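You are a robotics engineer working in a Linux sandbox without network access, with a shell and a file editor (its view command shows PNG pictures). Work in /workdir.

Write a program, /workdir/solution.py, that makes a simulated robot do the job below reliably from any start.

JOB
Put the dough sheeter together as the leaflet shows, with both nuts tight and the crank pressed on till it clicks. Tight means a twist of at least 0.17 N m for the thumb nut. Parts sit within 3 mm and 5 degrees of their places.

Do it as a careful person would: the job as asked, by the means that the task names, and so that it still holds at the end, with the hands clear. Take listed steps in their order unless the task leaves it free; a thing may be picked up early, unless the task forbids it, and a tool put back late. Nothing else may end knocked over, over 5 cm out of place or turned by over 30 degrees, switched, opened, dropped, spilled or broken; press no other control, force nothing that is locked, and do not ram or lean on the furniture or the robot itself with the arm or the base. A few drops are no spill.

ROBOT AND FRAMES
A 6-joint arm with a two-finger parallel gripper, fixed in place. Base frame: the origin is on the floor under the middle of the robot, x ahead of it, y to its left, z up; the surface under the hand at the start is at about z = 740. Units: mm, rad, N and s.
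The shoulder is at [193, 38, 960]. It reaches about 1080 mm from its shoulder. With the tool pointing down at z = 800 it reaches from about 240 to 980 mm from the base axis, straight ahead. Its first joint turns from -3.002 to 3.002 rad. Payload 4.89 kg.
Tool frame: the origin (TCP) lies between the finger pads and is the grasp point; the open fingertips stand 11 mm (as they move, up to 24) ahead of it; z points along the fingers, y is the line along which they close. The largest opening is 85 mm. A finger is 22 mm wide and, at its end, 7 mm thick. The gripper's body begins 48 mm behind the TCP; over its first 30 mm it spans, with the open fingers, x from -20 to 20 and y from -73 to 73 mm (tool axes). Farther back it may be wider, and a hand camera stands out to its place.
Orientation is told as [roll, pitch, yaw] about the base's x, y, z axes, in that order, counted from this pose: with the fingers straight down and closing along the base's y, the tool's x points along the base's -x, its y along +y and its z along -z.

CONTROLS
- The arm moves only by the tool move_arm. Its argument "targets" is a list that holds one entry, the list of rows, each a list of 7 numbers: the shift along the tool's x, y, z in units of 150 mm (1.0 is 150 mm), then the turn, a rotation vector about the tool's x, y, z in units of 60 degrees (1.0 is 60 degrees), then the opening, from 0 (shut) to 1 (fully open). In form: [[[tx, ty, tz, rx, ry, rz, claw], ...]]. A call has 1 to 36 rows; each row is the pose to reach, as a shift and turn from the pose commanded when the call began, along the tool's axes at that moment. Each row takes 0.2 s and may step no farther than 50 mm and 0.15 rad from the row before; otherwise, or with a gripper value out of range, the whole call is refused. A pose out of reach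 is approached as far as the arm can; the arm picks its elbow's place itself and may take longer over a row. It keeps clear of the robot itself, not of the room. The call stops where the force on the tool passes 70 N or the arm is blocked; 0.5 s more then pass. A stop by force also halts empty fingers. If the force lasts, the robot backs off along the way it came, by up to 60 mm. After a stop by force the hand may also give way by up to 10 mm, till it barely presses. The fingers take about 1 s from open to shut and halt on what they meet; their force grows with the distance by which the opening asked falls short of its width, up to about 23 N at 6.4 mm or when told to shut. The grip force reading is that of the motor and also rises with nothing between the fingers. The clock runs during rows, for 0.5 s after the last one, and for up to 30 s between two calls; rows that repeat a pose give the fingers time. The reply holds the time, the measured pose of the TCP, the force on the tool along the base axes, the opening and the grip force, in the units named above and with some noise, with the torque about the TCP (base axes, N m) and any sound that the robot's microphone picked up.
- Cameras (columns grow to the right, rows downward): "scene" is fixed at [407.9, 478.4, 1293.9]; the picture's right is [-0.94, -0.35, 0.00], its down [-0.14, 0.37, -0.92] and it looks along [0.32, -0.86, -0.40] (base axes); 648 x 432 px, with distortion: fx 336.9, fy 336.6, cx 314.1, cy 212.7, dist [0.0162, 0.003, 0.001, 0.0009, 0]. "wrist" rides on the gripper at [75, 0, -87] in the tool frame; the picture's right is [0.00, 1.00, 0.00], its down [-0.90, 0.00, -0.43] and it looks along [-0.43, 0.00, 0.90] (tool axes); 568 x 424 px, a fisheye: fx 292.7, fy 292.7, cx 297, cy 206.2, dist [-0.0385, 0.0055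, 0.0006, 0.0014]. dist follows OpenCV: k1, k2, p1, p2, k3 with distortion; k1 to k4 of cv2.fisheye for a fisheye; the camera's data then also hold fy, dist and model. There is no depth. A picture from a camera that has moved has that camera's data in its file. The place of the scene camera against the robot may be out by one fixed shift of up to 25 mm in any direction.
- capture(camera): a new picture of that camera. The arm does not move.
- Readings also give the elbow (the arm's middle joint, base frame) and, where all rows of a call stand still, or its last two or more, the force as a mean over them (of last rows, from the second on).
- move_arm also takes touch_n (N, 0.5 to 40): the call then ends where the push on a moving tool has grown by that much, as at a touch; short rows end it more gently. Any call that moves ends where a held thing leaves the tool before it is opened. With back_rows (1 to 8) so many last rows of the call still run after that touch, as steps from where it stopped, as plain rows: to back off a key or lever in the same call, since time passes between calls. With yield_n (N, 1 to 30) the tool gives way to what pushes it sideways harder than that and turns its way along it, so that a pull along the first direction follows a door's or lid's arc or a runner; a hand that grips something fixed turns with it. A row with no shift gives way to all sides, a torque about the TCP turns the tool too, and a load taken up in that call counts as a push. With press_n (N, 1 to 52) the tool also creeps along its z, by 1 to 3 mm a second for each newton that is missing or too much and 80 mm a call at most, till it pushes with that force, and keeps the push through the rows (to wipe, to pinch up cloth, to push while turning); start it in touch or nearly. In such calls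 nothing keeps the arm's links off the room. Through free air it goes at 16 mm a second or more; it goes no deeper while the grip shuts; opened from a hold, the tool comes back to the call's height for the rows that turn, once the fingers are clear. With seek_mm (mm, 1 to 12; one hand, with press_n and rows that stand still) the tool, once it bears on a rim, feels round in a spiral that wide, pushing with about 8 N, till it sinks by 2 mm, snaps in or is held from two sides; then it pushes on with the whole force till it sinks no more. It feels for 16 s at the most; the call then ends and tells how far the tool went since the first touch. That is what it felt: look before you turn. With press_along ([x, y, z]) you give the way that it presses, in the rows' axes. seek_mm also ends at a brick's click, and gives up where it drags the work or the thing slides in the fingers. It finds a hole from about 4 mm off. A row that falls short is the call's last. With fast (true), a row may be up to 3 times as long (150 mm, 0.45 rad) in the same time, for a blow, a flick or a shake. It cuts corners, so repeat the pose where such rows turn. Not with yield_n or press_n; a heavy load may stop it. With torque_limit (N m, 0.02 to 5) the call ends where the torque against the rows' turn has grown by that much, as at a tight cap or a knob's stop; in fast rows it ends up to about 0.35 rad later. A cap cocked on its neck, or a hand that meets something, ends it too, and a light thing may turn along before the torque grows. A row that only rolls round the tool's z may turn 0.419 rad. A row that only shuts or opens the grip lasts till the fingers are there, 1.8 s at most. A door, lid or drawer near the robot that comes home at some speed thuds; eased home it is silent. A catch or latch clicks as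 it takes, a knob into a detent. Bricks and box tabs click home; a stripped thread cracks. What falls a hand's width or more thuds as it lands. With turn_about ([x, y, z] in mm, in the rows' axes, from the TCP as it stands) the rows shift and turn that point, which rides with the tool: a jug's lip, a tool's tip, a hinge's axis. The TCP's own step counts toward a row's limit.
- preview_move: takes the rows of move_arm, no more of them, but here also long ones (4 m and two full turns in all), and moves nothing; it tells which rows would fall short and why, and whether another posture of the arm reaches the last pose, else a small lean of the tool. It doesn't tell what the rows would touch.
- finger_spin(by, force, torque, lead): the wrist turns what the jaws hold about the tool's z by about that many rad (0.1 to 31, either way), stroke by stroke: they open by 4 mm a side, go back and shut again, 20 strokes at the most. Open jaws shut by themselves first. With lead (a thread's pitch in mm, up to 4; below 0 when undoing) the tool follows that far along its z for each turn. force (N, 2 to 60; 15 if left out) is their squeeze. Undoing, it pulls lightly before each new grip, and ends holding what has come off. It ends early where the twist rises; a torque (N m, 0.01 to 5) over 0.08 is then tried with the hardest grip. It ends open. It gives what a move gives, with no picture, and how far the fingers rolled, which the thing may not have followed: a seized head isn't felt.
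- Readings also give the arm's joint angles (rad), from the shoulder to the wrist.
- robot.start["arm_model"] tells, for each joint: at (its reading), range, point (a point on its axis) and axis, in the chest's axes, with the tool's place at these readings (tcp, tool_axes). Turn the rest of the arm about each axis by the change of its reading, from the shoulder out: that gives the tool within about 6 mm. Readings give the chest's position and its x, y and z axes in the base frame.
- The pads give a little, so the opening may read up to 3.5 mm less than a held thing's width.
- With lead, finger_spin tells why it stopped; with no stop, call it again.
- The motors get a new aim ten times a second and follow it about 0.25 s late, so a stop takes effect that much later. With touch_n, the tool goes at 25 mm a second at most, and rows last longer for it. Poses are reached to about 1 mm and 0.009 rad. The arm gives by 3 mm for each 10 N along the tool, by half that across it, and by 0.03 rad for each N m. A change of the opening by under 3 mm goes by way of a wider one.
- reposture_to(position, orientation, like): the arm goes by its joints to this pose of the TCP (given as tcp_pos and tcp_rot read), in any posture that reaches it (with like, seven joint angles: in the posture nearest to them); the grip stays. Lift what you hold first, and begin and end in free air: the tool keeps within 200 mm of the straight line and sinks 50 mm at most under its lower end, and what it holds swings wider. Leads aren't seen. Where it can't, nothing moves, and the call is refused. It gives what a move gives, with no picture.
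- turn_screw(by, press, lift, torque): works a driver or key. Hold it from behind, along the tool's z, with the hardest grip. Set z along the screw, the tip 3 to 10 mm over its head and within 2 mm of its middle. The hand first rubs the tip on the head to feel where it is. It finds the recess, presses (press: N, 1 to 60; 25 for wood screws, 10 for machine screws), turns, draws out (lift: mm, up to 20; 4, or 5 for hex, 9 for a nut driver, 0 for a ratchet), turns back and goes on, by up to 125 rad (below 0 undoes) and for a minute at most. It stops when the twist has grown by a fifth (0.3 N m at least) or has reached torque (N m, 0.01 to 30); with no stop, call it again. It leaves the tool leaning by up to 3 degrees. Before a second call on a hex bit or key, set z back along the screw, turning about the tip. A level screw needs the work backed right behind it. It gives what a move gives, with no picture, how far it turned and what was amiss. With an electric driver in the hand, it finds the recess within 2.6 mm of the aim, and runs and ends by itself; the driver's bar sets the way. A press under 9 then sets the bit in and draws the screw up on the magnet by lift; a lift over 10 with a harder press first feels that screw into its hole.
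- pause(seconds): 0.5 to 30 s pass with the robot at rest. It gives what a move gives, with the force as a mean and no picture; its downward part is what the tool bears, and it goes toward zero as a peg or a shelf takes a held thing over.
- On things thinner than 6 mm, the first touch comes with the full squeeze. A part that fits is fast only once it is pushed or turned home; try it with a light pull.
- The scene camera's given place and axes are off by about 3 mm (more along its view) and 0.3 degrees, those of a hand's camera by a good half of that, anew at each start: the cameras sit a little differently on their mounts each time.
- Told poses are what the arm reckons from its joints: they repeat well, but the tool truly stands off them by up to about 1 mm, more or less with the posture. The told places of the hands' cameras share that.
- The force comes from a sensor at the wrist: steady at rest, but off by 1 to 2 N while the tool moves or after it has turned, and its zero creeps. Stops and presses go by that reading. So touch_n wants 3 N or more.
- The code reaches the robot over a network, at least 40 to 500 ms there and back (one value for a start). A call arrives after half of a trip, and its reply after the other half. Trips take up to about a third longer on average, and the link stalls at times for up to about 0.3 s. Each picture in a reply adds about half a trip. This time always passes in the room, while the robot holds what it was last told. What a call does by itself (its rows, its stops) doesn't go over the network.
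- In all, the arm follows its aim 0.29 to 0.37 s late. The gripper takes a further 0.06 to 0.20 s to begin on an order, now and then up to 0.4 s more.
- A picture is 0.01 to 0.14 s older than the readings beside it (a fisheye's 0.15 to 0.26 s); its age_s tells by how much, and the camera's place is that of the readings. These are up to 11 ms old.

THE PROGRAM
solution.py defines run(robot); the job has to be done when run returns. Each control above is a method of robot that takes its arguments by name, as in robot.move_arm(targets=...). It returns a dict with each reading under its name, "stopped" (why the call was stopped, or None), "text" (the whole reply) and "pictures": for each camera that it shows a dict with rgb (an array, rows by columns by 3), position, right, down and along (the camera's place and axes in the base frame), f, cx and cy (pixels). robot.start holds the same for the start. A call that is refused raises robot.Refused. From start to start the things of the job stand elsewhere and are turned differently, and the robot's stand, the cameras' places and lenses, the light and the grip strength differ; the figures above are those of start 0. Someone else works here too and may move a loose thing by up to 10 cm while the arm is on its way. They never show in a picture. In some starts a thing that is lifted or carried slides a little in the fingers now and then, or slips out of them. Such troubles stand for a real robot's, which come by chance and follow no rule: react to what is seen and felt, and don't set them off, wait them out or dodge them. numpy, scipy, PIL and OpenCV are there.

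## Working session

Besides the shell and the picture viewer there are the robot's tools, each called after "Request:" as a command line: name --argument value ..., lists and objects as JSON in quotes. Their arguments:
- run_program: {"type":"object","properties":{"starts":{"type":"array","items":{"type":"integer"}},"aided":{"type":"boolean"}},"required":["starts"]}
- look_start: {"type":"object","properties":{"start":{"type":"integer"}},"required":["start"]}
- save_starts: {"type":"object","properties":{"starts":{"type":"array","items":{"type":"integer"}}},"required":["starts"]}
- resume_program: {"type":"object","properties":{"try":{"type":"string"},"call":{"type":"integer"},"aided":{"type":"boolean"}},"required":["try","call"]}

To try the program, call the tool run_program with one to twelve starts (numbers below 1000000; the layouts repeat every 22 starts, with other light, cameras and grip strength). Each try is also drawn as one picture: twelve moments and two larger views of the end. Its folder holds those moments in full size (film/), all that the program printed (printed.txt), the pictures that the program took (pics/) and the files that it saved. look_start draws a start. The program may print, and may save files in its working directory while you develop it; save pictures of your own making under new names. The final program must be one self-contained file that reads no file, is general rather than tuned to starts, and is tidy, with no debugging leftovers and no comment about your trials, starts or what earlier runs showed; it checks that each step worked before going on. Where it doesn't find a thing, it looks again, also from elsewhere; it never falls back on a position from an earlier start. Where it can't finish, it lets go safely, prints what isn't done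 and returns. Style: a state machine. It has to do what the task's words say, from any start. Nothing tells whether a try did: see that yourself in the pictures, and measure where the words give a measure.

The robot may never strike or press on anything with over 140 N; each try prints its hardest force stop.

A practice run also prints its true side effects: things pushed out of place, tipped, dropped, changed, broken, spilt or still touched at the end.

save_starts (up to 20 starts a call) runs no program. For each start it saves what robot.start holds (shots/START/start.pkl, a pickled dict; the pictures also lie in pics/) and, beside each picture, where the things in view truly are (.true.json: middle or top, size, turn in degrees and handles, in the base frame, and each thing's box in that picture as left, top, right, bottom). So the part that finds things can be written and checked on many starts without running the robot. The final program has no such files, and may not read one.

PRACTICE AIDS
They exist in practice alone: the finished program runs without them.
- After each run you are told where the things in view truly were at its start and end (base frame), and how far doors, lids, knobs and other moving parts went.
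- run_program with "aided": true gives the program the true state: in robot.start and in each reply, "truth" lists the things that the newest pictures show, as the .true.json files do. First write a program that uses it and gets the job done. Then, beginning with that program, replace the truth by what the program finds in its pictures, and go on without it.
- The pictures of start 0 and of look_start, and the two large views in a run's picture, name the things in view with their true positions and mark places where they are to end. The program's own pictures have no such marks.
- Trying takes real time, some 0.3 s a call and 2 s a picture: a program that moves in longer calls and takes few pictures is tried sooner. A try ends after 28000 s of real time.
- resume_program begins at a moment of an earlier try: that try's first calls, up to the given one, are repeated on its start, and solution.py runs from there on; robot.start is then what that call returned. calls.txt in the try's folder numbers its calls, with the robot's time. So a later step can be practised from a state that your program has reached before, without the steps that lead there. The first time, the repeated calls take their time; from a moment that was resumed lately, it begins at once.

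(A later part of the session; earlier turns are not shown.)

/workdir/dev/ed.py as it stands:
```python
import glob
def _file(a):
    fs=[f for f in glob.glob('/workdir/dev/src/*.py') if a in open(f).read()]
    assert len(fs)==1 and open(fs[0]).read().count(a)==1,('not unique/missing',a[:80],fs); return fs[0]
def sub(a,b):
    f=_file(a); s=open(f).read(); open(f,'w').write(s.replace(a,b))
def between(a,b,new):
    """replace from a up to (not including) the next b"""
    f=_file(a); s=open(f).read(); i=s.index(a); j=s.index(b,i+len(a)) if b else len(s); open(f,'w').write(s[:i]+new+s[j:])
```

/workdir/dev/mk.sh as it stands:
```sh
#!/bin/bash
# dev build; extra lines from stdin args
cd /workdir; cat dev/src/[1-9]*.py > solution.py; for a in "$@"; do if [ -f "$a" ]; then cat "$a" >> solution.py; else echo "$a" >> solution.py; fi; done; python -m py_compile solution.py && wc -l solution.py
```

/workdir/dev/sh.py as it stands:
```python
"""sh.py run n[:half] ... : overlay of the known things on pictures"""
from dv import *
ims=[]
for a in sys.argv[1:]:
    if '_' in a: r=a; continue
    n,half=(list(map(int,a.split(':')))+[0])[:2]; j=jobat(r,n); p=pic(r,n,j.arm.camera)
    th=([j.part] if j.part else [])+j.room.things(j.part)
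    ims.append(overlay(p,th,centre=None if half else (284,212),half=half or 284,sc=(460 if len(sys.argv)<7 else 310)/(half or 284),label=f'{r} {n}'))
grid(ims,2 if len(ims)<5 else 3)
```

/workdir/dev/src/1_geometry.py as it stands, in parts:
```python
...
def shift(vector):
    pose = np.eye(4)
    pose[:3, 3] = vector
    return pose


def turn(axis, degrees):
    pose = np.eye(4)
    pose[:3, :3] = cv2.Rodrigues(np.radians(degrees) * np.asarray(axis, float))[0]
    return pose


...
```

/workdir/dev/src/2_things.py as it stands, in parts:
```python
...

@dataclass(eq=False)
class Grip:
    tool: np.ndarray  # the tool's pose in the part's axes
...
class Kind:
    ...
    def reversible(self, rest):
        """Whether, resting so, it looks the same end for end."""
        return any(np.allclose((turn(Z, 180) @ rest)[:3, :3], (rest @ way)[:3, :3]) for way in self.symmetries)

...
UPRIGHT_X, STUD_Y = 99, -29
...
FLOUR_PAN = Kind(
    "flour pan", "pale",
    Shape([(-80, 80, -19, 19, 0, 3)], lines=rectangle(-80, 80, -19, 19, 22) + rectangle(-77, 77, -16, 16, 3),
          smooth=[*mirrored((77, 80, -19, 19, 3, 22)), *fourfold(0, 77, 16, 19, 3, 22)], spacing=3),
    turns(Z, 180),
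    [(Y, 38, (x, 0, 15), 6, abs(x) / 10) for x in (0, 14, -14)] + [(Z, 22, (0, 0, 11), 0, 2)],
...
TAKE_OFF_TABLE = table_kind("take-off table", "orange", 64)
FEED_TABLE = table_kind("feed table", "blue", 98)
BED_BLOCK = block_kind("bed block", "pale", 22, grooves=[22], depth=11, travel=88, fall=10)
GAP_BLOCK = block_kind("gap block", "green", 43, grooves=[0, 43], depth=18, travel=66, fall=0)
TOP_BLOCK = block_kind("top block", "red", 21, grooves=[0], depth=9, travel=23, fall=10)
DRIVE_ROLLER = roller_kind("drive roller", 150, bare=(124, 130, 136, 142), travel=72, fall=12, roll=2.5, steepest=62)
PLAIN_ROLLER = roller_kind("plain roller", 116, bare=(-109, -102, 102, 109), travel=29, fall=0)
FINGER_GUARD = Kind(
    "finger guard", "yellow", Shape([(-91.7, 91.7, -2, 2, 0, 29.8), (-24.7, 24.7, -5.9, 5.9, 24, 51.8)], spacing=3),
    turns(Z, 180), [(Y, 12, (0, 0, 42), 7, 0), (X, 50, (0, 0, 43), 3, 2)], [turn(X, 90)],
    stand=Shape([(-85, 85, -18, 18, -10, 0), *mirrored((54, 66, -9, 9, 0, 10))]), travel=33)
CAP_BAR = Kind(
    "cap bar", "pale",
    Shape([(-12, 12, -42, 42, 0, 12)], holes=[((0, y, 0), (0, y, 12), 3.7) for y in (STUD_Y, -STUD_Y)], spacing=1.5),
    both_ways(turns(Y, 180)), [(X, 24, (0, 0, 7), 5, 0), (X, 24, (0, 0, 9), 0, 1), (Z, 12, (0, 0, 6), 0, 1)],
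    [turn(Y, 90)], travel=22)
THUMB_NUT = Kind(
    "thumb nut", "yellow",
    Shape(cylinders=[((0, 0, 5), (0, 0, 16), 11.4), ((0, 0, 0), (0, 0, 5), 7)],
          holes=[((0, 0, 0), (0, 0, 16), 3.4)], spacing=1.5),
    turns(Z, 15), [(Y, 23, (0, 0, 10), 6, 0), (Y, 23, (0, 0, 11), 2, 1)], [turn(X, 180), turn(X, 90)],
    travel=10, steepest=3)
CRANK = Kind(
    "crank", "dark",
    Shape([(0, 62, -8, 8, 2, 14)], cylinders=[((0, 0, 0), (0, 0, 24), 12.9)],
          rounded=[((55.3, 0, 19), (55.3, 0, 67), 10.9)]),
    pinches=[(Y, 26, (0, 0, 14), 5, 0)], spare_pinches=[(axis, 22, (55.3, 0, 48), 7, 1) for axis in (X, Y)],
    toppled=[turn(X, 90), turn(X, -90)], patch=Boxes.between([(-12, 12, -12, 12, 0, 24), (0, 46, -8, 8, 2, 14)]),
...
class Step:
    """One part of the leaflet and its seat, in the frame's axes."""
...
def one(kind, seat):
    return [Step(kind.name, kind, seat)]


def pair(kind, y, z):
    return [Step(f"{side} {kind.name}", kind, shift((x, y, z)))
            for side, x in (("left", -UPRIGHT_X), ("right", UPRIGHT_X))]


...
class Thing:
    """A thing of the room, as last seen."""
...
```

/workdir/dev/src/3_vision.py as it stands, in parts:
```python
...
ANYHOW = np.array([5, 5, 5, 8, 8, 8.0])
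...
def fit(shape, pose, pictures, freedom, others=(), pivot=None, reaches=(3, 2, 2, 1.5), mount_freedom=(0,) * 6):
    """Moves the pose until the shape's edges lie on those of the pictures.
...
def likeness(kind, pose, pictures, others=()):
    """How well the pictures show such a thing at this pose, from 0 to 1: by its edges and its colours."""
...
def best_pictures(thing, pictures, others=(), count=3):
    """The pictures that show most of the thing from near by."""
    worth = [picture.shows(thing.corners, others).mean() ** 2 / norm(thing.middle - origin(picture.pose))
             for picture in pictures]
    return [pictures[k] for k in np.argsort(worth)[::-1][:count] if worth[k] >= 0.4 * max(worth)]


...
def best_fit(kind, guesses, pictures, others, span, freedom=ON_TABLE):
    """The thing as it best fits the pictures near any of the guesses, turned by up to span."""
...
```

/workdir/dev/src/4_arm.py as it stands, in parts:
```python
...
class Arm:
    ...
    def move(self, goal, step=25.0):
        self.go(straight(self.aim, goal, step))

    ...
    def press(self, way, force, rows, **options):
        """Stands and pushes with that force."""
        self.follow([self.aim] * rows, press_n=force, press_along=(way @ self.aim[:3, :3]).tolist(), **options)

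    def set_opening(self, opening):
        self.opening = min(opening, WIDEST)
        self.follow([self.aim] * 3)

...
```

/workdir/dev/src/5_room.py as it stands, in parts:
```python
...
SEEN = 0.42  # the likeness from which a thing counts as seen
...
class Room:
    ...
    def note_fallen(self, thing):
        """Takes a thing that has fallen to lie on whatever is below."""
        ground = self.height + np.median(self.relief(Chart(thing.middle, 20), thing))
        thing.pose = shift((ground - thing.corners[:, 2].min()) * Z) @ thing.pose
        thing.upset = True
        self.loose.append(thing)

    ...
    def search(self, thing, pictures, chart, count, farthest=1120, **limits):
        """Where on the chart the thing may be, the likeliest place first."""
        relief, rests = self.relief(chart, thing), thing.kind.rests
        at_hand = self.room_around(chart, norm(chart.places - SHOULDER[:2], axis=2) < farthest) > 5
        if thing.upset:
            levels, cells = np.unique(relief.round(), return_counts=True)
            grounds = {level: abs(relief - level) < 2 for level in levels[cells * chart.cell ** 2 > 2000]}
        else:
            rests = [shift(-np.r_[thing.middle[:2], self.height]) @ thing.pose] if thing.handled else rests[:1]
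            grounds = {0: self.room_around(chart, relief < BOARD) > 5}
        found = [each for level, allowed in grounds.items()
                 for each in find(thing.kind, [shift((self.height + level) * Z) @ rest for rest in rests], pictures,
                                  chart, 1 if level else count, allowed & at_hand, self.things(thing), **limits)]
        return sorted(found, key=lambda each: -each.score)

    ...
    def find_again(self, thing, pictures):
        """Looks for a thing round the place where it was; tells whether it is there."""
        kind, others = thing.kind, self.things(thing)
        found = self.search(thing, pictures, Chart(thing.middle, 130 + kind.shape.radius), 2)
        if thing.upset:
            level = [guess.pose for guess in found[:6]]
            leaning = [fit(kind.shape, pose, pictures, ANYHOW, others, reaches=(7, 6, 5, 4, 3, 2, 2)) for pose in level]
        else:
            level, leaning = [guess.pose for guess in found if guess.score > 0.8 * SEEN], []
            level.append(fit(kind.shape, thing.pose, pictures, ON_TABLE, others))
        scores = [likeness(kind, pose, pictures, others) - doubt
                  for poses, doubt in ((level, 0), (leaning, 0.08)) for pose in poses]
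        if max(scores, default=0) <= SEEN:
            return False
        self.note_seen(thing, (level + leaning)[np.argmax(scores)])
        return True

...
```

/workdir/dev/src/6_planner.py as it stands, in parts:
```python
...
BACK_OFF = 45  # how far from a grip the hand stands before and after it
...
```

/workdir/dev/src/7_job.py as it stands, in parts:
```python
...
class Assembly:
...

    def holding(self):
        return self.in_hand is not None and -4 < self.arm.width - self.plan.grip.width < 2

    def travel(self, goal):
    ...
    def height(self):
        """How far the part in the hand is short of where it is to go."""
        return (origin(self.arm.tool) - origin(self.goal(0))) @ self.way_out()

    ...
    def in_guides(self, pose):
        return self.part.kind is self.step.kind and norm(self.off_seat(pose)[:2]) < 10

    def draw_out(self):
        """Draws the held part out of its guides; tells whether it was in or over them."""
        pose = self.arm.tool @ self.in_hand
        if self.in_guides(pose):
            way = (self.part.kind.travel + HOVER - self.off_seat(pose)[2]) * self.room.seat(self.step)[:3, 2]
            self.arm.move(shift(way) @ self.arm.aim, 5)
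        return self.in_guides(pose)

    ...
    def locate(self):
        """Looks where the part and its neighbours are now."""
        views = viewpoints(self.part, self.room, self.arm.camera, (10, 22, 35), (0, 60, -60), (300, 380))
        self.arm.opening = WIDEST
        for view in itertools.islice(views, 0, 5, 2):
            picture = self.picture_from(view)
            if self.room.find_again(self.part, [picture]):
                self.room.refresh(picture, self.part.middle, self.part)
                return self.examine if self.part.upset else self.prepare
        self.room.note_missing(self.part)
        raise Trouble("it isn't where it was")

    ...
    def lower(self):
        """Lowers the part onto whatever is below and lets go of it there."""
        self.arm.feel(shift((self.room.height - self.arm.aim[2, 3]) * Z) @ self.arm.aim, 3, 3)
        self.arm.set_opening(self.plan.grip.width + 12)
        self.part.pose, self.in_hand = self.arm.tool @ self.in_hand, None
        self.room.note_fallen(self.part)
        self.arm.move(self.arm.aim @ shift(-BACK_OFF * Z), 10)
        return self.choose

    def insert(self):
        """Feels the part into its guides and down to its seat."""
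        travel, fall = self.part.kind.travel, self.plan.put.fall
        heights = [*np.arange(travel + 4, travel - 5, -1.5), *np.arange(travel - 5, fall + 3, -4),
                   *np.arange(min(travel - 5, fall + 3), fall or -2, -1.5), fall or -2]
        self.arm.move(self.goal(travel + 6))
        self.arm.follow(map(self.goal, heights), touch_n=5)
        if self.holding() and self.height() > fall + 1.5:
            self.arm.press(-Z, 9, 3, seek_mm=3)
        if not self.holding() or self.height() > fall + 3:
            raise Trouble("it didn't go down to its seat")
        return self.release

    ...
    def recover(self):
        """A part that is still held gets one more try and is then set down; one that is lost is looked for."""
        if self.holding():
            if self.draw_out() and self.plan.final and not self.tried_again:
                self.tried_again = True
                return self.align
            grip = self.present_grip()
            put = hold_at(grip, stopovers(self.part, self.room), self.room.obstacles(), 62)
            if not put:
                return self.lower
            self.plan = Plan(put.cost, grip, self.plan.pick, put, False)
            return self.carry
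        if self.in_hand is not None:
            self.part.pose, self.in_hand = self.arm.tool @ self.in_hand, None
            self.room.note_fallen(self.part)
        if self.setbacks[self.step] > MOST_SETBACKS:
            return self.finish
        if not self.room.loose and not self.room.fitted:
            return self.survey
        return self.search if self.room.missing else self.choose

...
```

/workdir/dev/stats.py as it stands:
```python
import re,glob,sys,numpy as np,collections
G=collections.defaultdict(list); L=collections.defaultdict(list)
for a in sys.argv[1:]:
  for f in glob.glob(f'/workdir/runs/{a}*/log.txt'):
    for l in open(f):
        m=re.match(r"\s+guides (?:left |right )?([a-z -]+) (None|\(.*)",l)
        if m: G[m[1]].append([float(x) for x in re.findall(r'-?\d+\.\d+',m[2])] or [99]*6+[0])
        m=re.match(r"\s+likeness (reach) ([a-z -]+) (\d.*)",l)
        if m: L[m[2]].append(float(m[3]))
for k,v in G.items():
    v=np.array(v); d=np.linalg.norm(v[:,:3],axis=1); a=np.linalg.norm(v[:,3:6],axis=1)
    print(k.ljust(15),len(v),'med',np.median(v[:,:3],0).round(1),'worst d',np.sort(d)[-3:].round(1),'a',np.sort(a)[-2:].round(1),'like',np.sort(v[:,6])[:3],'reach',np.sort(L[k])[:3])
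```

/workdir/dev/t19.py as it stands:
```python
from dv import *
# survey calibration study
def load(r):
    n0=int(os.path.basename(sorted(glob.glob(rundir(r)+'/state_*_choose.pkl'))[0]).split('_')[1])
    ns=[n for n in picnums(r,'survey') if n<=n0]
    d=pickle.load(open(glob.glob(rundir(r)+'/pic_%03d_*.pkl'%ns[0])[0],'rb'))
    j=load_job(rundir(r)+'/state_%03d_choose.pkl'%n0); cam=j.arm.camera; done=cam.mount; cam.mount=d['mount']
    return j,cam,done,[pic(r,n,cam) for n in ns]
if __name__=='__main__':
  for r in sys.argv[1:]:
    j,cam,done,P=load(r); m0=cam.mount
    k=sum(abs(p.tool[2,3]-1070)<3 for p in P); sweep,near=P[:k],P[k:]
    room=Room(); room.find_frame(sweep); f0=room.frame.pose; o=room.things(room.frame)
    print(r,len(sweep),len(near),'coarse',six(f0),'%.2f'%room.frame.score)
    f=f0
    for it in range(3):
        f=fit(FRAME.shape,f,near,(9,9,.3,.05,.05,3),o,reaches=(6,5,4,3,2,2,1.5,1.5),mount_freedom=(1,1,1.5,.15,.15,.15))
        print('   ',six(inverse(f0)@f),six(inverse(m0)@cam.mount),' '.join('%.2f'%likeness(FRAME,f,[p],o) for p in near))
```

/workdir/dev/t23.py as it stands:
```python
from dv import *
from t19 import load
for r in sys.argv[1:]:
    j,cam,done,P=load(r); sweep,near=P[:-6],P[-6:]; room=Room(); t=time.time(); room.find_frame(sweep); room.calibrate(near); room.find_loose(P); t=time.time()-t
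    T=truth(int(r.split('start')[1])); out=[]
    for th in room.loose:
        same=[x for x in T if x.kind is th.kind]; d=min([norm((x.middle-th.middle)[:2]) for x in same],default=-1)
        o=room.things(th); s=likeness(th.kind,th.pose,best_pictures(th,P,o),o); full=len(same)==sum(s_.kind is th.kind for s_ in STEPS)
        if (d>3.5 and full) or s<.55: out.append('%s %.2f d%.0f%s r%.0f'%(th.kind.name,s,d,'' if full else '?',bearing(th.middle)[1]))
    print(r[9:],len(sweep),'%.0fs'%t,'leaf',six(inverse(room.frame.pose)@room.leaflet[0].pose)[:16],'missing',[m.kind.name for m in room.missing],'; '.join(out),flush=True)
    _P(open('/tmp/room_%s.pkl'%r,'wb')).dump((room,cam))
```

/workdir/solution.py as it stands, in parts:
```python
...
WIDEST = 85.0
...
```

View /workdir/v/m.png

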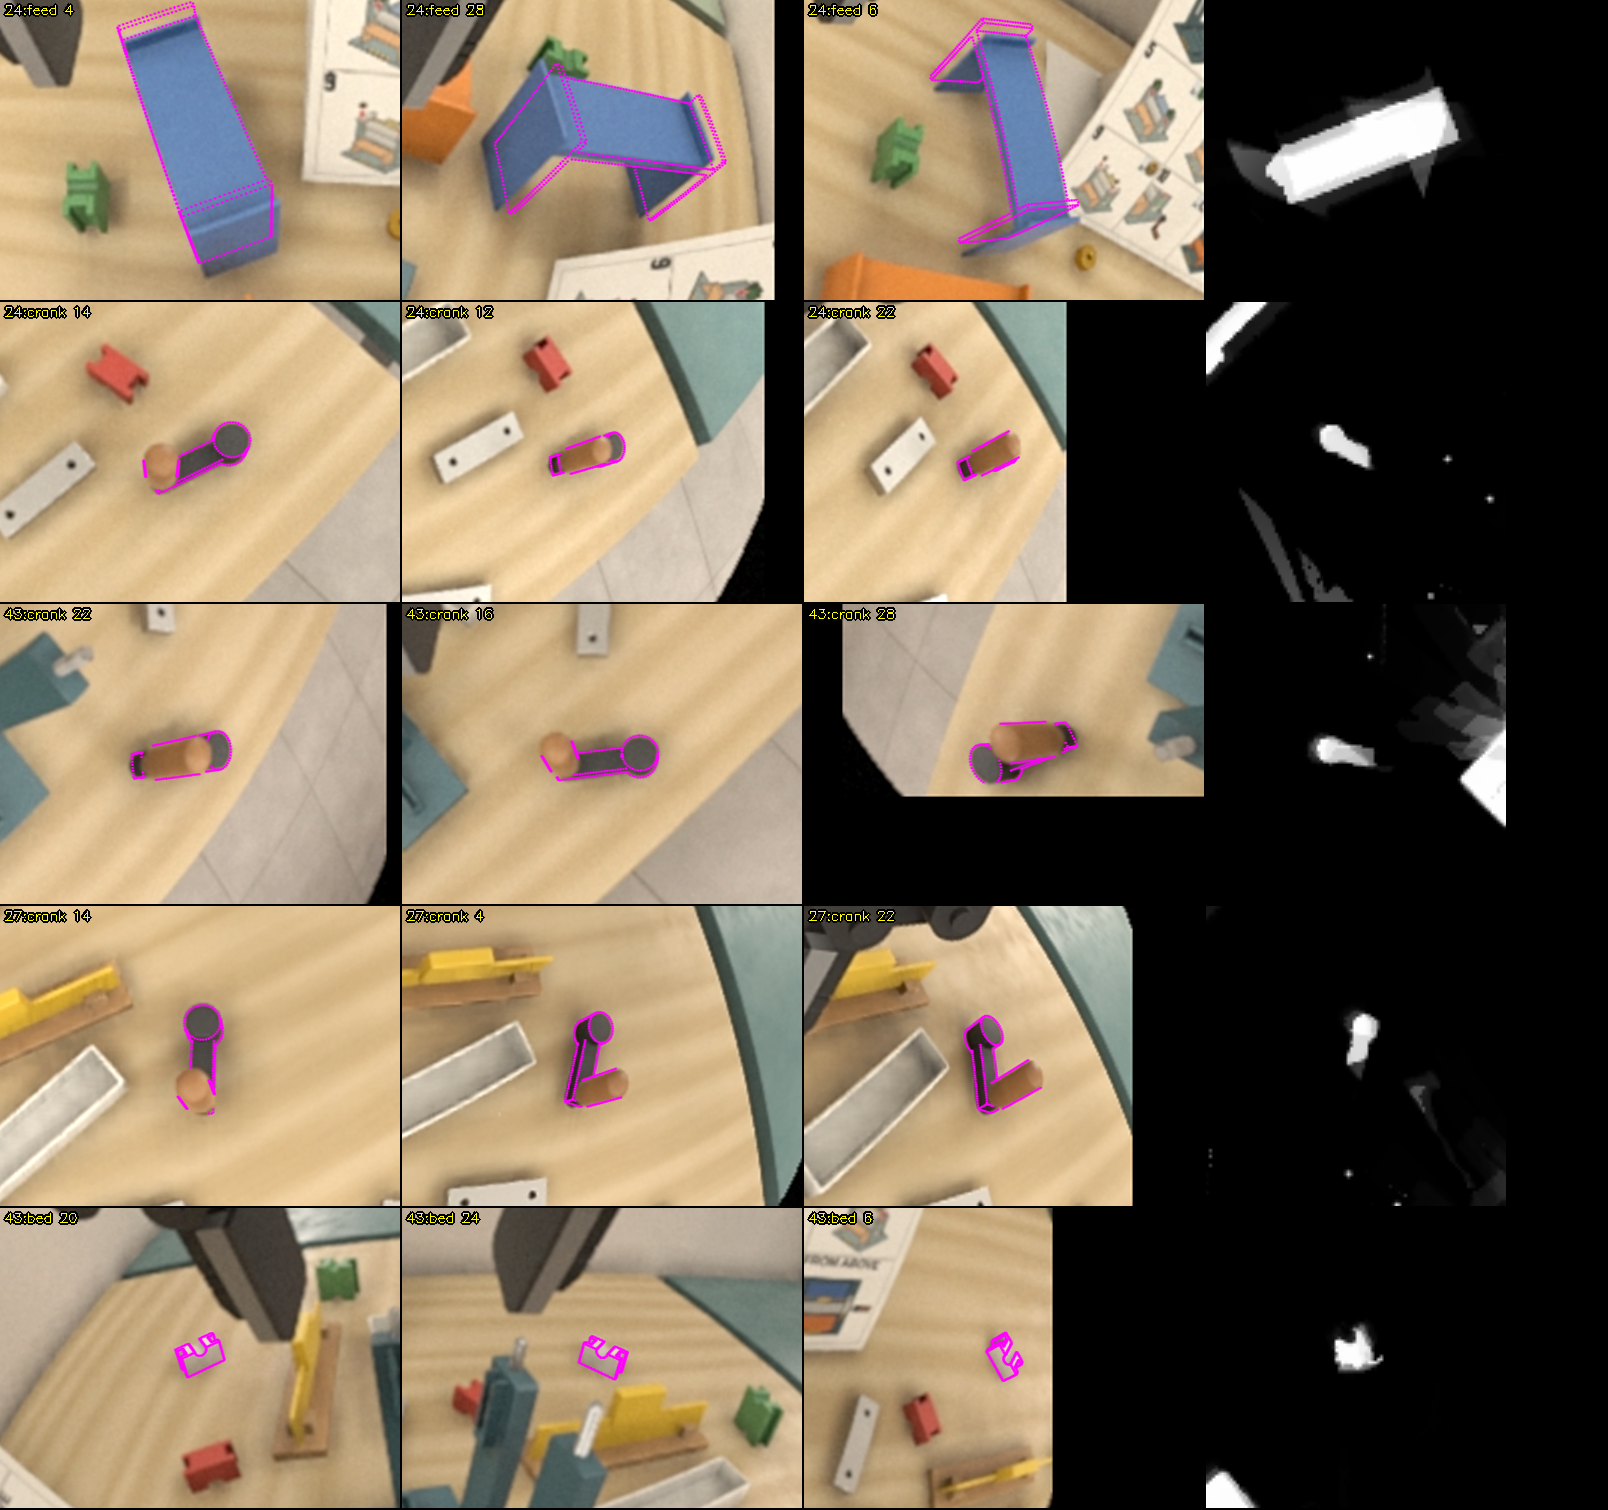

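```bash
cd /workdir/dev; export OMP_NUM_THREADS=1 OPENBLAS_NUM_THREADS=1; cat > e1.py <<'E'
from ed import *
between('''            thing = best_fit(kind, [guess] if kind.reversible''','''            thing.score *=''','''            best = best_pictures(Thing(kind, guess), pictures, others)
            rough = best_fit(kind, [guess] if kind.reversible(rest) else [guess, reverse], best, others,
                             min(90, 2200 / kind.shape.radius))
            thing = best_fit(kind, [rough.pose], best, others, 0) if rough.score > 0.25 else rough
''')
E
python e1.py; python t23.py 016_start24 018_start33; python stats.py 018 | cut -c1-220; grep -n -B12 -A3 "TROUBLE it didn't go" ../runs/018_start37/log.txt | grep -v "fit look\|likeness" | cut -c1-230
```

```text
24 8 56s leaf (44.08 198.03  1 missing [] flour pan 0.55 d0 r877; crank 0.43 d-1? r845
33 10 53s leaf (65.84 249.52  1 missing [] plain roller 0.47 d0 r589
flour pan       12 med [0.2 0.1 0.3] worst d [ 0.8  0.8 11.2] a [0.4 0.5] like [0.32 0.39 0.7 ] reach [0.56 0.58 0.59]
take-off table  11 med [ 0.3 -0.1  0.5] worst d [1.  1.3 1.3] a [0.4 0.6] like [0.51 0.67 0.68] reach [0.55 0.58 0.65]
feed table      12 med [0.5 0.  0.2] worst d [ 0.8  1.4 11.1] a [0.6 0.7] like [0.33 0.39 0.69] reach [0.   0.   0.65]
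bed block       22 med [ 0.  -0.   0.3] worst d [171.5 171.5 171.5] a [171.5 171.5] like [0. 0. 0.] reach [0.   0.   0.47]
drive roller    9 med [0.1 0.3 0.2] worst d [0.7 0.8 0.8] a [0.2 0.2] like [0.62 0.64 0.68] reach [0.48 0.49 0.53]
gap block       18 med [0.1 0.2 0.3] worst d [0.8 0.8 1. ] a [0.3 0.3] like [0.56 0.56 0.57] reach [0.65 0.66 0.67]
plain roller    10 med [0.1 0.1 0.1] worst d [1.9 2.5 3. ] a [0.3 0.3] like [0.59 0.6  0.61] reach [0.04 0.12 0.13]
finger guard    9 med [ 0.  -0.2  0.5] worst d [0.8 0.9 0.9] a [0.2 0.2] like [0.76 0.76 0.76] reach [0.76 0.76 0.77]
top block       18 med [0.1 0.1 0.1] worst d [0.7 0.8 1.2] a [0.4 0.4] like [0.65 0.67 0.67] reach [0.7  0.71 0.72]
cap bar         18 med [ 0.1 -0.   0.2] worst d [0.9 0.9 1.5] a [0.4 0.4] like [0.64 0.68 0.68] reach [0.66 0.67 0.68]
thumb nut       18 med [-0.2 -0.  -0. ] worst d [0.6 0.7 0.9] a [0.1 0.1] like [0.53 0.53 0.55] reach [0.58 0.6  0.62]
crank           5 med [ 0.1  0.  -0.6] worst d [0.7 0.7 1. ] a [0.2 0.2] like [0.44 0.47 0.5 ] reach [0.4  0.49 0.54]
373-      fit align frame (-0.17 -0.48  0.00 |-0.00 -0.00  0.01)
374-INSERT [right gap block] call 156 cpu 57
375-    #157 t452 move_a2  p[ 98.2  -4.9 201.8] F[ 0.9  0.4 -1.1] M[0.01 0.13 0.03] w24.1 g42  
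376-    #158 t454 move_a26 {'touch_n': 5} p[ 98.4  -3.8 193.2] F[ 0.6  1.4 -0.1] M[0.15 0.09 0.01] w24.1 g43 row 8: touch 
377-    #159 t460 move_a3 {'press_n': 9, 'press_along': [0.26, 0.0, 0.96], 'seek_mm': 3} p[ 99.2  -2.9 147.7] F[0.6 0.4 1.7] M[0.03 0.11 0.03] w24.1 g42 row 3: it sank and bears again, or is held from two sides the tool went since
378:TROUBLE it didn't go down to its seat
379-RECOVER [right gap block] call 159 cpu 57
380-    #160 t463 move_a14  p[ 99.1  -2.8 209.9] F[ 0.5  0.2 -0.4] M[-0.04  0.08  0.01] w24.1 g43  
381-ALIGN [right gap block] call 160 cpu 57
--
392-      fit align frame ( 0.08  0.23  0.00 |-0.00 -0.00  0.01)
393-INSERT [right gap block] call 161 cpu 57
394-    #162 t465 move_a2  p[ 98.6  -4.3 202. ] F[-0.3 -0.3 -0.2] M[ 0.02 -0.02 -0.01] w24.1 g43  
395-    #163 t469 move_a26 {'touch_n': 5} p[ 98.4  -3.6 163.5] F[ 1.   2.  -0.9] M[-0.11  0.11  0.01] w24.1 g42 row 16: touch 
396-    #164 t487 move_a3 {'press_n': 9, 'press_along': [0.26, -0.0, 0.97], 'seek_mm': 3} p[ 98.7  -3.4 147.7] F[9.2 3.3 5.6] M[ 0.16 -0.2   0.17] w24.1 g42  the tool went since the first touch: [0.3, 0.0, -0.1]
397:TROUBLE it didn't go down to its seat
398-RECOVER [right gap block] call 164 cpu 57
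399-    #165 t491 move_a14  p[ 95.5  -3.1 206.5] F[ 0.3  0.1 -1.3] M[ 0.01  0.04 -0.01] w24.1 g43  
400-CARRY [right gap block] call 165 cpu 57
```

```bash
cd /workdir/dev; export OMP_NUM_THREADS=1 OPENBLAS_NUM_THREADS=1; sed -n '345,373p;400,470p' ../runs/018_start37/log.txt | grep -v "fit look\|likeness\|fit find" | cut -c1-200 | head -60; grep -h -A4 "^INSERT \[.* gap" ../runs/018*/log.txt | grep "touch_n\|press" | cut -c1-150 | awk '{$1="";$2="";print}' | head -24; python sh.py 018_start37 148:110 156:110 161:110
```

```text
    #148 t434 move_a23  p[456.7  -9.9 231.6] F[-0.2  0.2 -0.3] M[-0.08 -0.01 -0.02] w85.3 g0  
PREPARE [right gap block] call 149 cpu 56
REACH [right gap block] call 149 cpu 56
    #150 t438 move_a10  p[460.2  -3.7  91.7] F[-0.4  0.1  0.1] M[-0.07 -0.03 -0.01] w40.3 g0  
      fit reach  ( 0.11  0.29  0.00 | 0.00  0.00  0.15)
    #152 t441 move_a12 {'touch_n': 6} p[469.3   3.9  48.7] F[ 0.2  0.2 -0.4] M[-0.03  0.01 -0.01] w40.3 g0  
GRASP [right gap block] call 152 cpu 56
    #153 t443 move_a3  p[469.3   3.9  48.8] F[0.1 0.5 0.4] M[-0.05  0.01 -0.01] w24.1 g42  
    #154 t445 move_a5  p[469.3   3.7  68.5] F[ 0.5 -0.6 -1. ] M[0.08 0.06 0.02] w24.1 g43  
CARRY [right gap block] call 154 cpu 56
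    #155 t450 move_a23  p[ 98.4  -4.7 210.1] F[ 1.3  0.7 -0.9] M[-0.04  0.18  0.05] w24.1 g43  
ALIGN [right gap block] call 155 cpu 56
      fit align frame (-0.17 -0.48  0.00 |-0.00 -0.00  0.01)
CARRY [right gap block] call 165 cpu 57
    #166 t496 move_a22  p[-235.4   73.8   60.7] F[-0.1 -0.7 -0.9] M[ 0.11 -0.02 -0.01] w24.1 g42  
SET_DOWN [right gap block] call 166 cpu 57
    #167 t499 move_a14 {'touch_n': 3} p[-235.5   73.3   47.4] F[0.8 0.1 0.3] M[-0.01  0.13  0.03] w24.1 g42 row 12: touch 
RELEASE [right gap block] call 167 cpu 57
    #168 t501 move_a3  p[-235.5   73.3   47.4] F[ 0.4 -0.1  0.2] M[0.02 0.06 0.02] w40.3 g0  
    #169 t503 move_a6  p[-235.7   61.5   91. ] F[ 0.9  0.6 -0.2] M[-0.07  0.13  0.01] w40.3 g0  
CHOOSE [right gap block] call 169 cpu 57
LOCATE [right gap block] call 169 cpu 57
    #170 t506 move_a12  p[-239.6  101.7  230.9] F[-0.1  0.8 -0.4] M[-0.11 -0.05 -0.02] w85.3 g0  
PREPARE [right gap block] call 171 cpu 57
REACH [right gap block] call 171 cpu 58
    #172 t511 move_a10  p[-235.5   77.    93.4] F[0.4 0.6 0.5] M[-0.08  0.06 -0.01] w40.0 g0  
      fit reach  (-0.07 -0.09  0.00 | 0.00  0.00  0.21)
    #174 t514 move_a12 {'touch_n': 6} p[-235.    77.2   49.2] F[ 0.2 -0.2 -0.7] M[0.04 0.03 0.01] w40.0 g0  
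GRASP [right gap block] call 174 cpu 58
    #175 t516 move_a3  p[-235.5   76.3   48.3] F[ 0.2  0.1 -0.4] M[-0.    0.04  0.01] w24.1 g42  
    #176 t518 move_a5  p[-235.3   76.3   68.6] F[ 0.1  0.  -1.2] M[ 0.01  0.02 -0.01] w24.1 g43  
CARRY [right gap block] call 176 cpu 58
    #177 t523 move_a22  p[ 99.   -0.3 211.5] F[ 0.   0.3 -0.7] M[-0.04 -0.01  0.01] w24.1 g42  
ALIGN [right gap block] call 177 cpu 58
      fit align frame (-0.08 -0.37  0.01 |-0.00 -0.00  0.02)
INSERT [right gap block] call 178 cpu 58
    #179 t525 move_a2  p[ 98.7  -0.6 202.7] F[ 0.4 -0.3 -1.1] M[0.06 0.04 0.01] w24.1 g43  
    #180 t530 move_a26 {'touch_n': 5} p[ 98.7   0.2 148.8] F[0.3 0.8 0.6] M[-0.06 -0.01 -0.02] w24.1 g43 row 21: touch 
    #181 t536 move_a3 {'press_n': 9, 'press_along': [-0.0, 0.0, 1.0], 'seek_mm': 3} p[ 99.5  -0.1 130.8] F[0.3 1.1 0.8] M[-0.17  0.07 -0.01] w24.1 g43 row 3: it sank and bears again, or is held from t
RELEASE [right gap block] call 181 cpu 58
    #182 t537 move_a3  p[ 99.5  -0.1 130.7] F[ 0.1  1.1 -0.1] M[-0.17  0.03 -0.  ] w33.5 g0  
    #183 t539 move_a6  p[ 99.5  -0.3 175.7] F[ 0.4  0.4 -0.2] M[-0.06  0.06 -0.03] w33.5 g0  
VERIFY [right gap block] call 183 cpu 58
      guides right gap block ('( 0.37  0.22  0.28 |-0.03  0.28 -0.01)', '0.68')
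CHOOSE [right gap block] call 184 cpu 59
LOCATE [plain roller] call 184 cpu 59
    #185 t544 move_a18  p[-276.8  -54.6  243.8] F[0.2 0.6 0.8] M[-0.07  0.04 -0.01] w85.0 g0  
PREPARE [plain roller] call 186 cpu 59
REACH [plain roller] call 186 cpu 60
    #187 t551 move_a21  p[-272.   -77.    88.5] F[ 0.9  0.4 -0.7] M[0.06 0.13 0.02] w56.2 g0  
      fit reach  ( 0.22 -0.40  0.00 | 0.00  0.00 -0.62)
    #189 t554 move_a12 {'touch_n': 6} p[-272.2  -76.9   43. ] F[0.9 0.2 0.2] M[-0.05  0.13 -0.01] w56.2 g0  
GRASP [plain roller] call 189 cpu 60
    #190 t556 move_a3  p[-272.2  -77.    43.1] F[0.6 0.9 0.1] M[-0.13  0.09 -0.01] w39.6 g42  
    #191 t558 move_a5  p[-272.2  -77.2   63.5] F[-0.1  0.5 -4.1] M[-0.08 -0.01 -0.02] w39.6 g42  
CARRY [plain roller] call 191 cpu 60
    #192 t565 move_a31  p[-11.5  -0.  216.9] F[-1.6 -0.6 -1.5] M[-0.11 -0.25 -0.04] w39.6 g42  
    #193 t567 move_a5  p[  0.7   0.6 177. ] F[-1.3 -0.8 -2.4] M[-0.08 -0.19 -0.02] w39.6 g41  
ALIGN [plain roller] call 193 cpu 60
  move_a26 {'touch_n': 5} p[-99.2 0.3 131.5] F[ 0.7 0.8 -0.7] M[-0.12 0.12 0.01] w23.9 g22 row 25: touch
  move_a26 {'touch_n': 5} p[ 98.8 -0.7 130.9] F[0.2 0.4 1.1] M[-0.04 0.03 0. ] w23.9 g22 row 26: touch
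  move_a26 {'touch_n': 5} p[-99.2 0.5 131.4] F[-0. 0.6 0.4] M[0.04 0. 0.01] w24.1 g37 row 26: touch
  move_a26 {'touch_n': 5} p[ 99. 1.3 130.8] F[-0.1 -0. 0.5] M[ 0.04 -0.01 0. ] w24.1 g37 row 26: touch
  move_a26 {'touch_n': 5} p[-98.8 1.1 130.7] F[ 0.4 -0.2 0.9] M[0.06 0.09 0.01] w24.2 g38 row 26: touch
  move_a26 {'touch_n': 5} p[ 99.5 0.1 131.2] F[0.1 0.1 0.2] M[0.05 0.01 0.01] w24.2 g38 row 26: touch
  move_a26 {'touch_n': 5} p[-98.7 0.5 149.1] F[0.5 0.8 0.2] M[0.02 0.08 0.01] w24.2 g29 row 20: touch
  move_a3 {'press_n': 9, 'press_along': [0.0, 0.0, 1.0], 'seek_mm': 3} p[-99.6 0.3 130.7] F[0.5 0.8 0.1] M[-0.04 0.09 0.02] w24.2 g28
  move_a26 {'touch_n': 5} p[ 98.7 0.2 130.9] F[0.8 0.2 2.5] M[-0.11 0.13 0.01] w24.2 g29
  move_a26 {'touch_n': 5} p[-99.6 -0.1 130.5] F[0.3 2. 2.9] M[-0. -0.1 0.01] w24.1 g43
  move_a26 {'touch_n': 5} p[ 98.4 -3.8 193.2] F[ 0.6 1.4 -0.1] M[0.15 0.09 0.01] w24.1 g43 row 8: touch
  move_a3 {'press_n': 9, 'press_along': [0.26, 0.0, 0.96], 'seek_mm': 3} p[ 99.2 -2.9 147.7] F[0.6 0.4 1.7] M[0.03 0.11 0.03] w24.1 g42 r
  move_a26 {'touch_n': 5} p[ 98.4 -3.6 163.5] F[ 1. 2. -0.9] M[-0.11 0.11 0.01] w24.1 g42 row 16: touch
  move_a3 {'press_n': 9, 'press_along': [0.26, -0.0, 0.97], 'seek_mm': 3} p[ 98.7 -3.4 147.7] F[9.2 3.3 5.6] M[ 0.16 -0.2 0.17] w24.1 g
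  move_a26 {'touch_n': 5} p[ 98.7 0.2 148.8] F[0.3 0.8 0.6] M[-0.06 -0.01 -0.02] w24.1 g43 row 21: touch
  move_a3 {'press_n': 9, 'press_along': [-0.0, 0.0, 1.0], 'seek_mm': 3} p[ 99.5 -0.1 130.8] F[0.3 1.1 0.8] M[-0.17 0.07 -0.01] w24.1 g43
  move_a26 {'touch_n': 5} p[-98.2 0.1 131.1] F[-0. 0.6 0.3] M[0.01 0. 0.02] w23.9 g36 row 26: touch
  move_a26 {'touch_n': 5} p[ 99.7 -0.2 130.9] F[-0.1 0.4 2.6] M[ 0.03 -0.06 0.01] w23.9 g37
  move_a26 {'touch_n': 5} p[-99.5 0.2 131.4] F[ 0.2 -0.1 -0. ] M[0.03 0.04 0.02] w24.0 g23 row 26: touch
  move_a26 {'touch_n': 5} p[ 99.2 -0.1 130.4] F[-0.4 -0.2 3.5] M[-0.08 0.04 0. ] w24.0 g23
  move_a26 {'touch_n': 5} p[-98.9 0.9 131.4] F[-0.4 -0.5 3.8] M[-0.01 0.01 0.03] w24.0 g28
  move_a26 {'touch_n': 5} p[ 99.1 0.3 130.5] F[-0.7 2.8 2.3] M[0.03 0.1 0.01] w24.0 g28
  move_a26 {'touch_n': 5} p[-98.8 0.7 131. ] F[-0.1 -1.1 4.1] M[-0.03 0.08 0.01] w23.9 g38
  move_a26 {'touch_n': 5} p[ 99.1 0.7 130.6] F[-0.6 -0.6 3.9] M[-0.06 -0. -0.01] w23.9 g38Traceback (most recent call last):
  File "/workdir/dev/sh.py", line 6, in <module>
    n,half=(list(map(int,a.split(':')))+[0])[:2]; j=jobat(r,n); p=pic(r,n,j.arm.camera)
                                                                  ~~~^^^^^^^^^^^^^^^^^^
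  File "/workdir/dev/dv.py", line 48, in pic
    d=pickle.load(open(glob.glob(rundir(r)+'/pic_%03d_*.pkl'%n)[0],'rb')); p=Picture(d,d['tool'],d['width'],cam); p.n=n; return p
                       ~~~~~~~~~~~~~~~~~~~~~~~~~~~~~~~~~~~~~~~~^^^
IndexError: list index out of range
```

View /workdir/v/m.png

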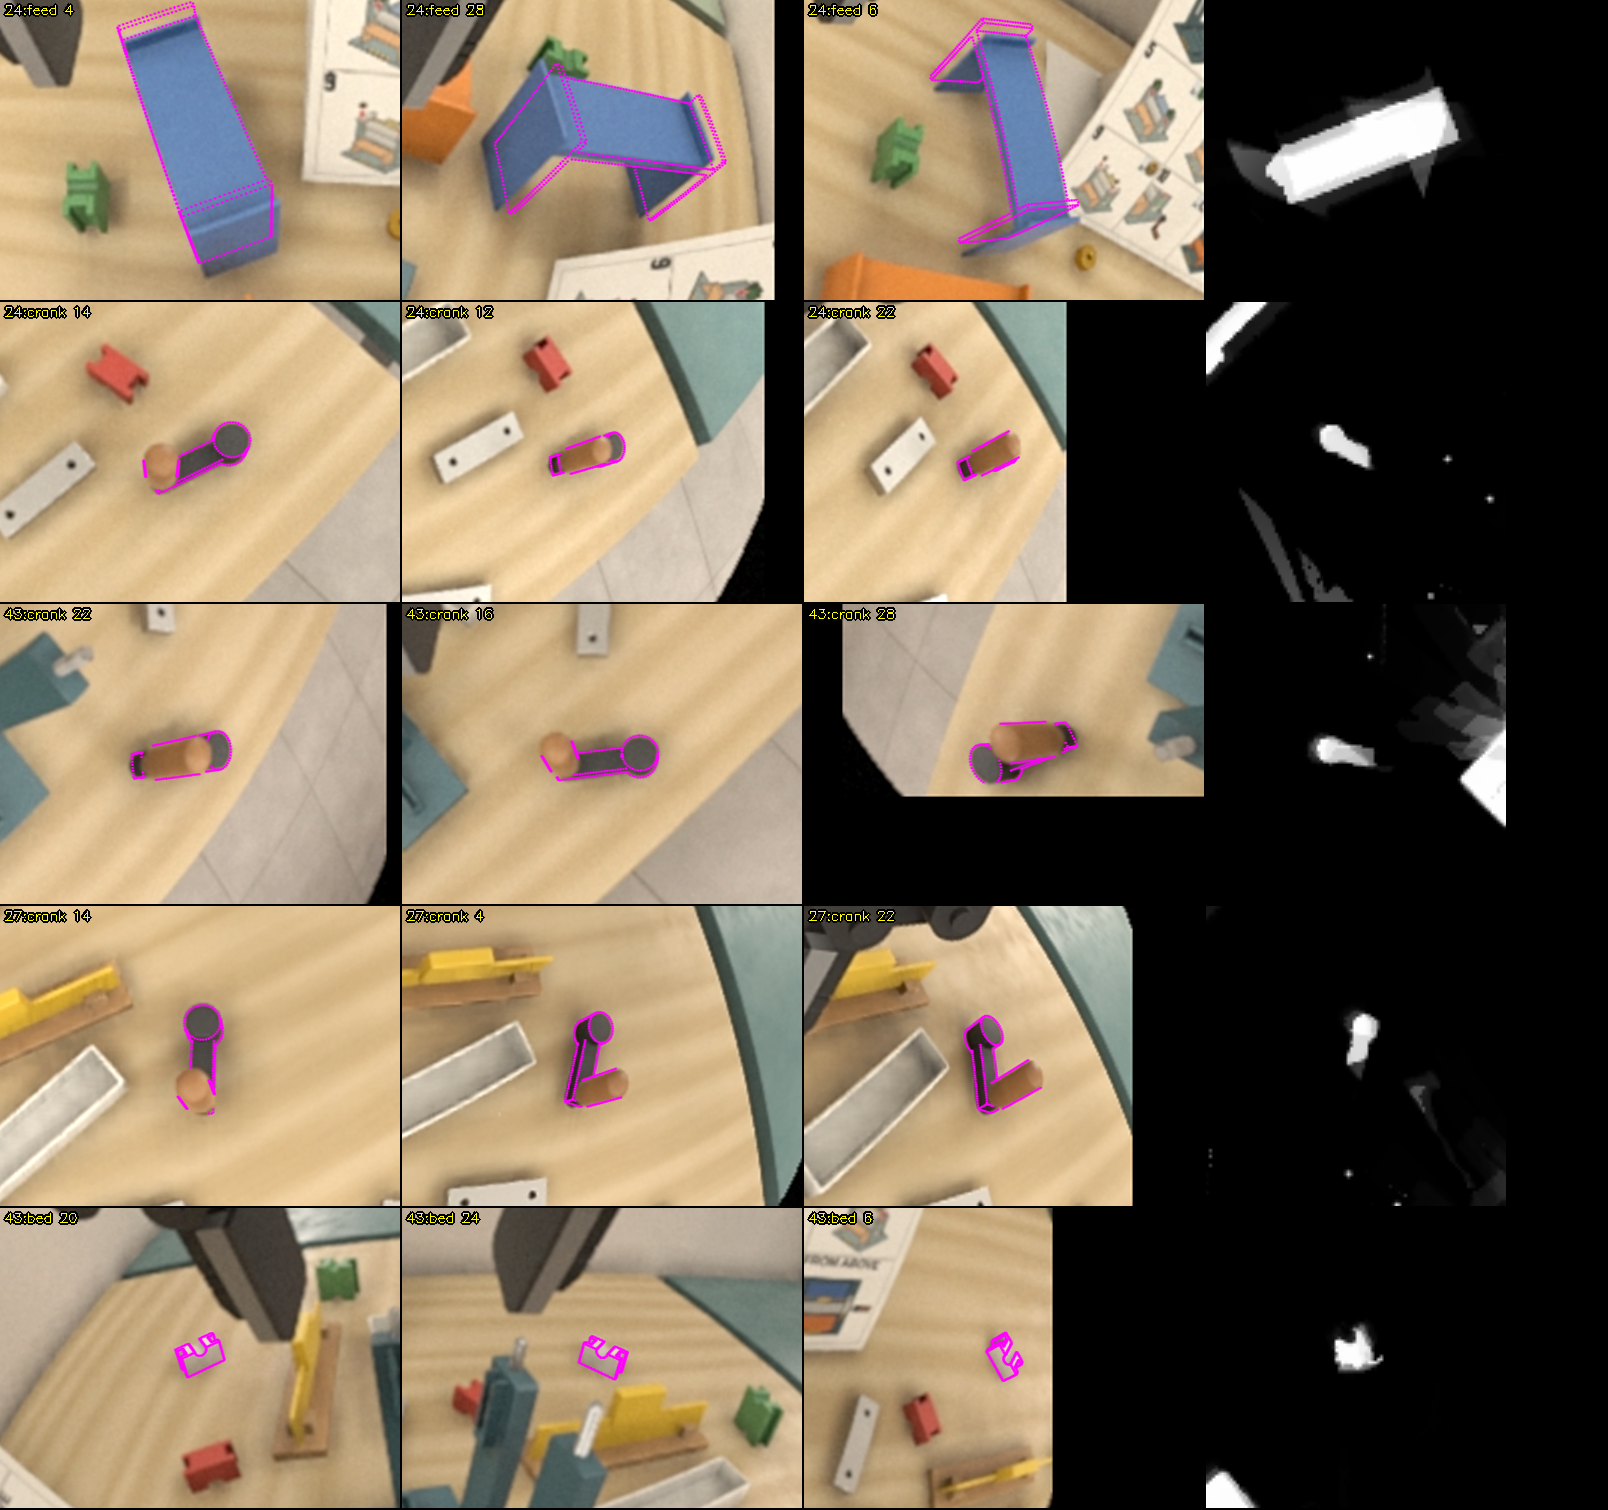

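```bash
cd /workdir/dev; export OMP_NUM_THREADS=1 OPENBLAS_NUM_THREADS=1; cat > e1.py <<'E'
from ed import *
between('''def pair(kind, y, z):''','''@dataclass(eq=False)
class Thing''','''def pair(kind, x, y, z):
    return [Step(f"left {kind.name}", kind, shift((-x, y, z))), Step(f"right {kind.name}", kind, shift((x, y, z)))]


BLOCK_X = UPRIGHT_X + 0.3  # a hair outward in their play, to pass the rollers' ends
STEPS = [*one(FLOUR_PAN, shift((0, 0, 14))),
         *one(TAKE_OFF_TABLE, shift((0, -56, 14))),
         *one(FEED_TABLE, shift((0, 56, 14))),
         *pair(BED_BLOCK, BLOCK_X, 0, 60),
         *one(DRIVE_ROLLER, shift((0, 0, 82))),
         *pair(GAP_BLOCK, BLOCK_X, 0, 82),
         *one(PLAIN_ROLLER, shift((0, 0, 125))),
         *one(FINGER_GUARD, shift((0, 28.5, 116))),
         *pair(TOP_BLOCK, BLOCK_X, 0, 125),
         *pair(CAP_BAR, UPRIGHT_X, 0, 148),
         *pair(THUMB_NUT, UPRIGHT_X, STUD_Y, 160),
         *one(CRANK, shift((130, 0, 82)) @ turn(Y, 90))]


''')
sub('''        if self.holding() and self.height() > fall + 1.5:
            self.arm.press(-Z, 9, 3, seek_mm=3)
        if not self.holding() or self.height() > fall + 3:''','''        caught_at = np.inf
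        while self.holding() and fall + 1.5 < self.height() < caught_at - 5:
            caught_at = self.height()
            self.arm.press(-Z, 9, 3, seek_mm=3)
        if not self.holding() or self.height() > fall + 3:''')
sub('''            self.part.pose, self.in_hand = self.arm.tool @ self.in_hand, None
            self.room.note_fallen(self.part)
        if self.setbacks''','''            self.part.pose, self.in_hand = self.arm.tool @ self.in_hand, None
            if self.in_guides(self.part.pose):
                self.arm.move(self.arm.aim @ shift(-BACK_OFF * Z), 10)
                self.arm.set_opening(WIDEST)
                return self.verify
            self.room.note_fallen(self.part)
        if self.setbacks''')
E
python e1.py; cat t16.py; ./mk.sh
```

```text
from dv import *
rng=np.random.default_rng(int(sys.argv[1])); move=float(sys.argv[2])
for r in sys.argv[3:]:
    f=sorted(glob.glob(rundir(r)+'/state_*_choose.pkl'))[0]; j=load_job(f); room=j.room; t0=time.time(); out=[]
    if not hasattr(room,'homes'): room.homes={t.kind:t.pose for t in room.loose+room.leaflet if t.kind.stand}
    for step in STEPS:
        j.step=step; moved=False
        for k in range(5):
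            parts=[t for t in room.loose if t.kind is step.kind]
            if not parts: out.append('MISSING '+step.name); break
            j.part=t=min(parts,key=lambda t:(not t.handled,bearing(t.middle)[1]))
            if move and not moved and not t.kind.stand:
                moved=True
                for _ in range(30):
                    q=shift(apply(turn(Z,rng.uniform(0,360)),(rng.uniform(40,move),0,0)))@t.pose@turn(Z,rng.uniform(-25,25))
                    if t.kind.shape.hull.at(q).gap(Boxes.joined(room.solids(t)))>10 and cv2.pointPolygonTest(room.corners.astype(np.float32),tuple(q[:2,3]),True)>40: t.pose=q; break
            try: j.prepare()
            except Trouble:
                out.append('FAIL %s at %s gap %.0f'%(step.name,np.round(bearing(t.middle)),t.hull.gap(Boxes.joined(room.solids(t)),99))); room.loose.remove(t); t.pose=room.seat(step); room.fitted[step]=t; break
            j.part.pose=j.plan.put.part; j.part.handled=True
            if j.plan.final:
                room.loose.remove(t); room.fitted[step]=t; t.pose=room.seat(step)
                if k>1: out.append('%s x%d'%(step.kind.name,k))
                break
        else: out.append('LOOP '+step.name)
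    print(r,'%.0fs'%(time.time()-t0),'relays',sum(j.setbacks.values()),'; '.join(out),flush=True)
1698 solution.py
```

```bash
cd /workdir/dev; export OMP_NUM_THREADS=1 OPENBLAS_NUM_THREADS=1; cat > e1.py <<'E'
from ed import *
sub('''    def holding(self):
        return self.in_hand is not None and -4 < self.arm.width - self.plan.grip.width < 2
''','''    def laden(self):
        return self.in_hand is not None and self.arm.width > 1.5

    def holding(self):
        """Whether the fingers are as far apart as the planned grip has them."""
        return self.laden() and -4 < self.arm.width - self.plan.grip.width < 2
''')
sub('''        if self.holding():
            if self.draw_out()''','''        if self.laden():
            if self.draw_out()''')
sub('''            if self.holding():
                self.lower()''','''            if self.laden():
                self.lower()''')
sub('''                return self.examine if self.part.upset else self.prepare
''','''                return self.examine if self.part.upset else self.prepare
            self.part.upset = True
''')
sub('''        """Looks where the part and its neighbours are now."""''','''        """Looks where the part and its neighbours are now; from the second view on, however it may lie."""''')
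between('''        if thing.upset:
            level = [guess.pose for guess in found[:6]]''','''        scores = [likeness(kind, pose, pictures, others) - doubt''','''        level = [guess.pose for guess in found[:6] if thing.upset or guess.score > 0.8 * SEEN]
        expected = self.homes.get(kind) if thing.upset else thing.pose
        if expected is not None:
            level.append(best_fit(kind, [expected], pictures, others, 2).pose)
        leaning = [fit(kind.shape, pose, pictures, ANYHOW, others, reaches=(7, 6, 5, 4, 3, 2, 2))
                   for pose in level if thing.upset]
''')
E
python e1.py; ./mk.sh; (python t16.py 1 100 $(cut -d' ' -f1-10 /tmp/all) > /tmp/a.txt &  python t16.py 2 100 $(cut -d' ' -f11-21 /tmp/all) > /tmp/b.txt; wait); cat /tmp/a.txt /tmp/b.txt | cut -c10-200
```

```text
1703 solution.py
0 14s relays 2 
24 16s relays 2 
25 14s relays 2 
26 20s relays 3 FAIL right cap bar at [ -74. 1034.] gap 81
27 17s relays 3 FAIL right gap block at [ -23. 1066.] gap 99
28 9s relays 0 
29 10s relays 0 
30 13s relays 1 
31 19s relays 4 
32 24s relays 5 FAIL right top block at [ -66. 1011.] gap 30
33 16s relays 2 
34 13s relays 2 
35 22s relays 4 
36 11s relays 0 FAIL right cap bar at [ -72. 1244.] gap 99
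37 21s relays 4 
38 17s relays 2 FAIL flour pan at [-65. 995.] gap 91
39 11s relays 1 
40 29s relays 6 
41 17s relays 3 
42 10s relays 1 FAIL plain roller at [ -42. 1189.] gap -6
43 16s relays 3 
```

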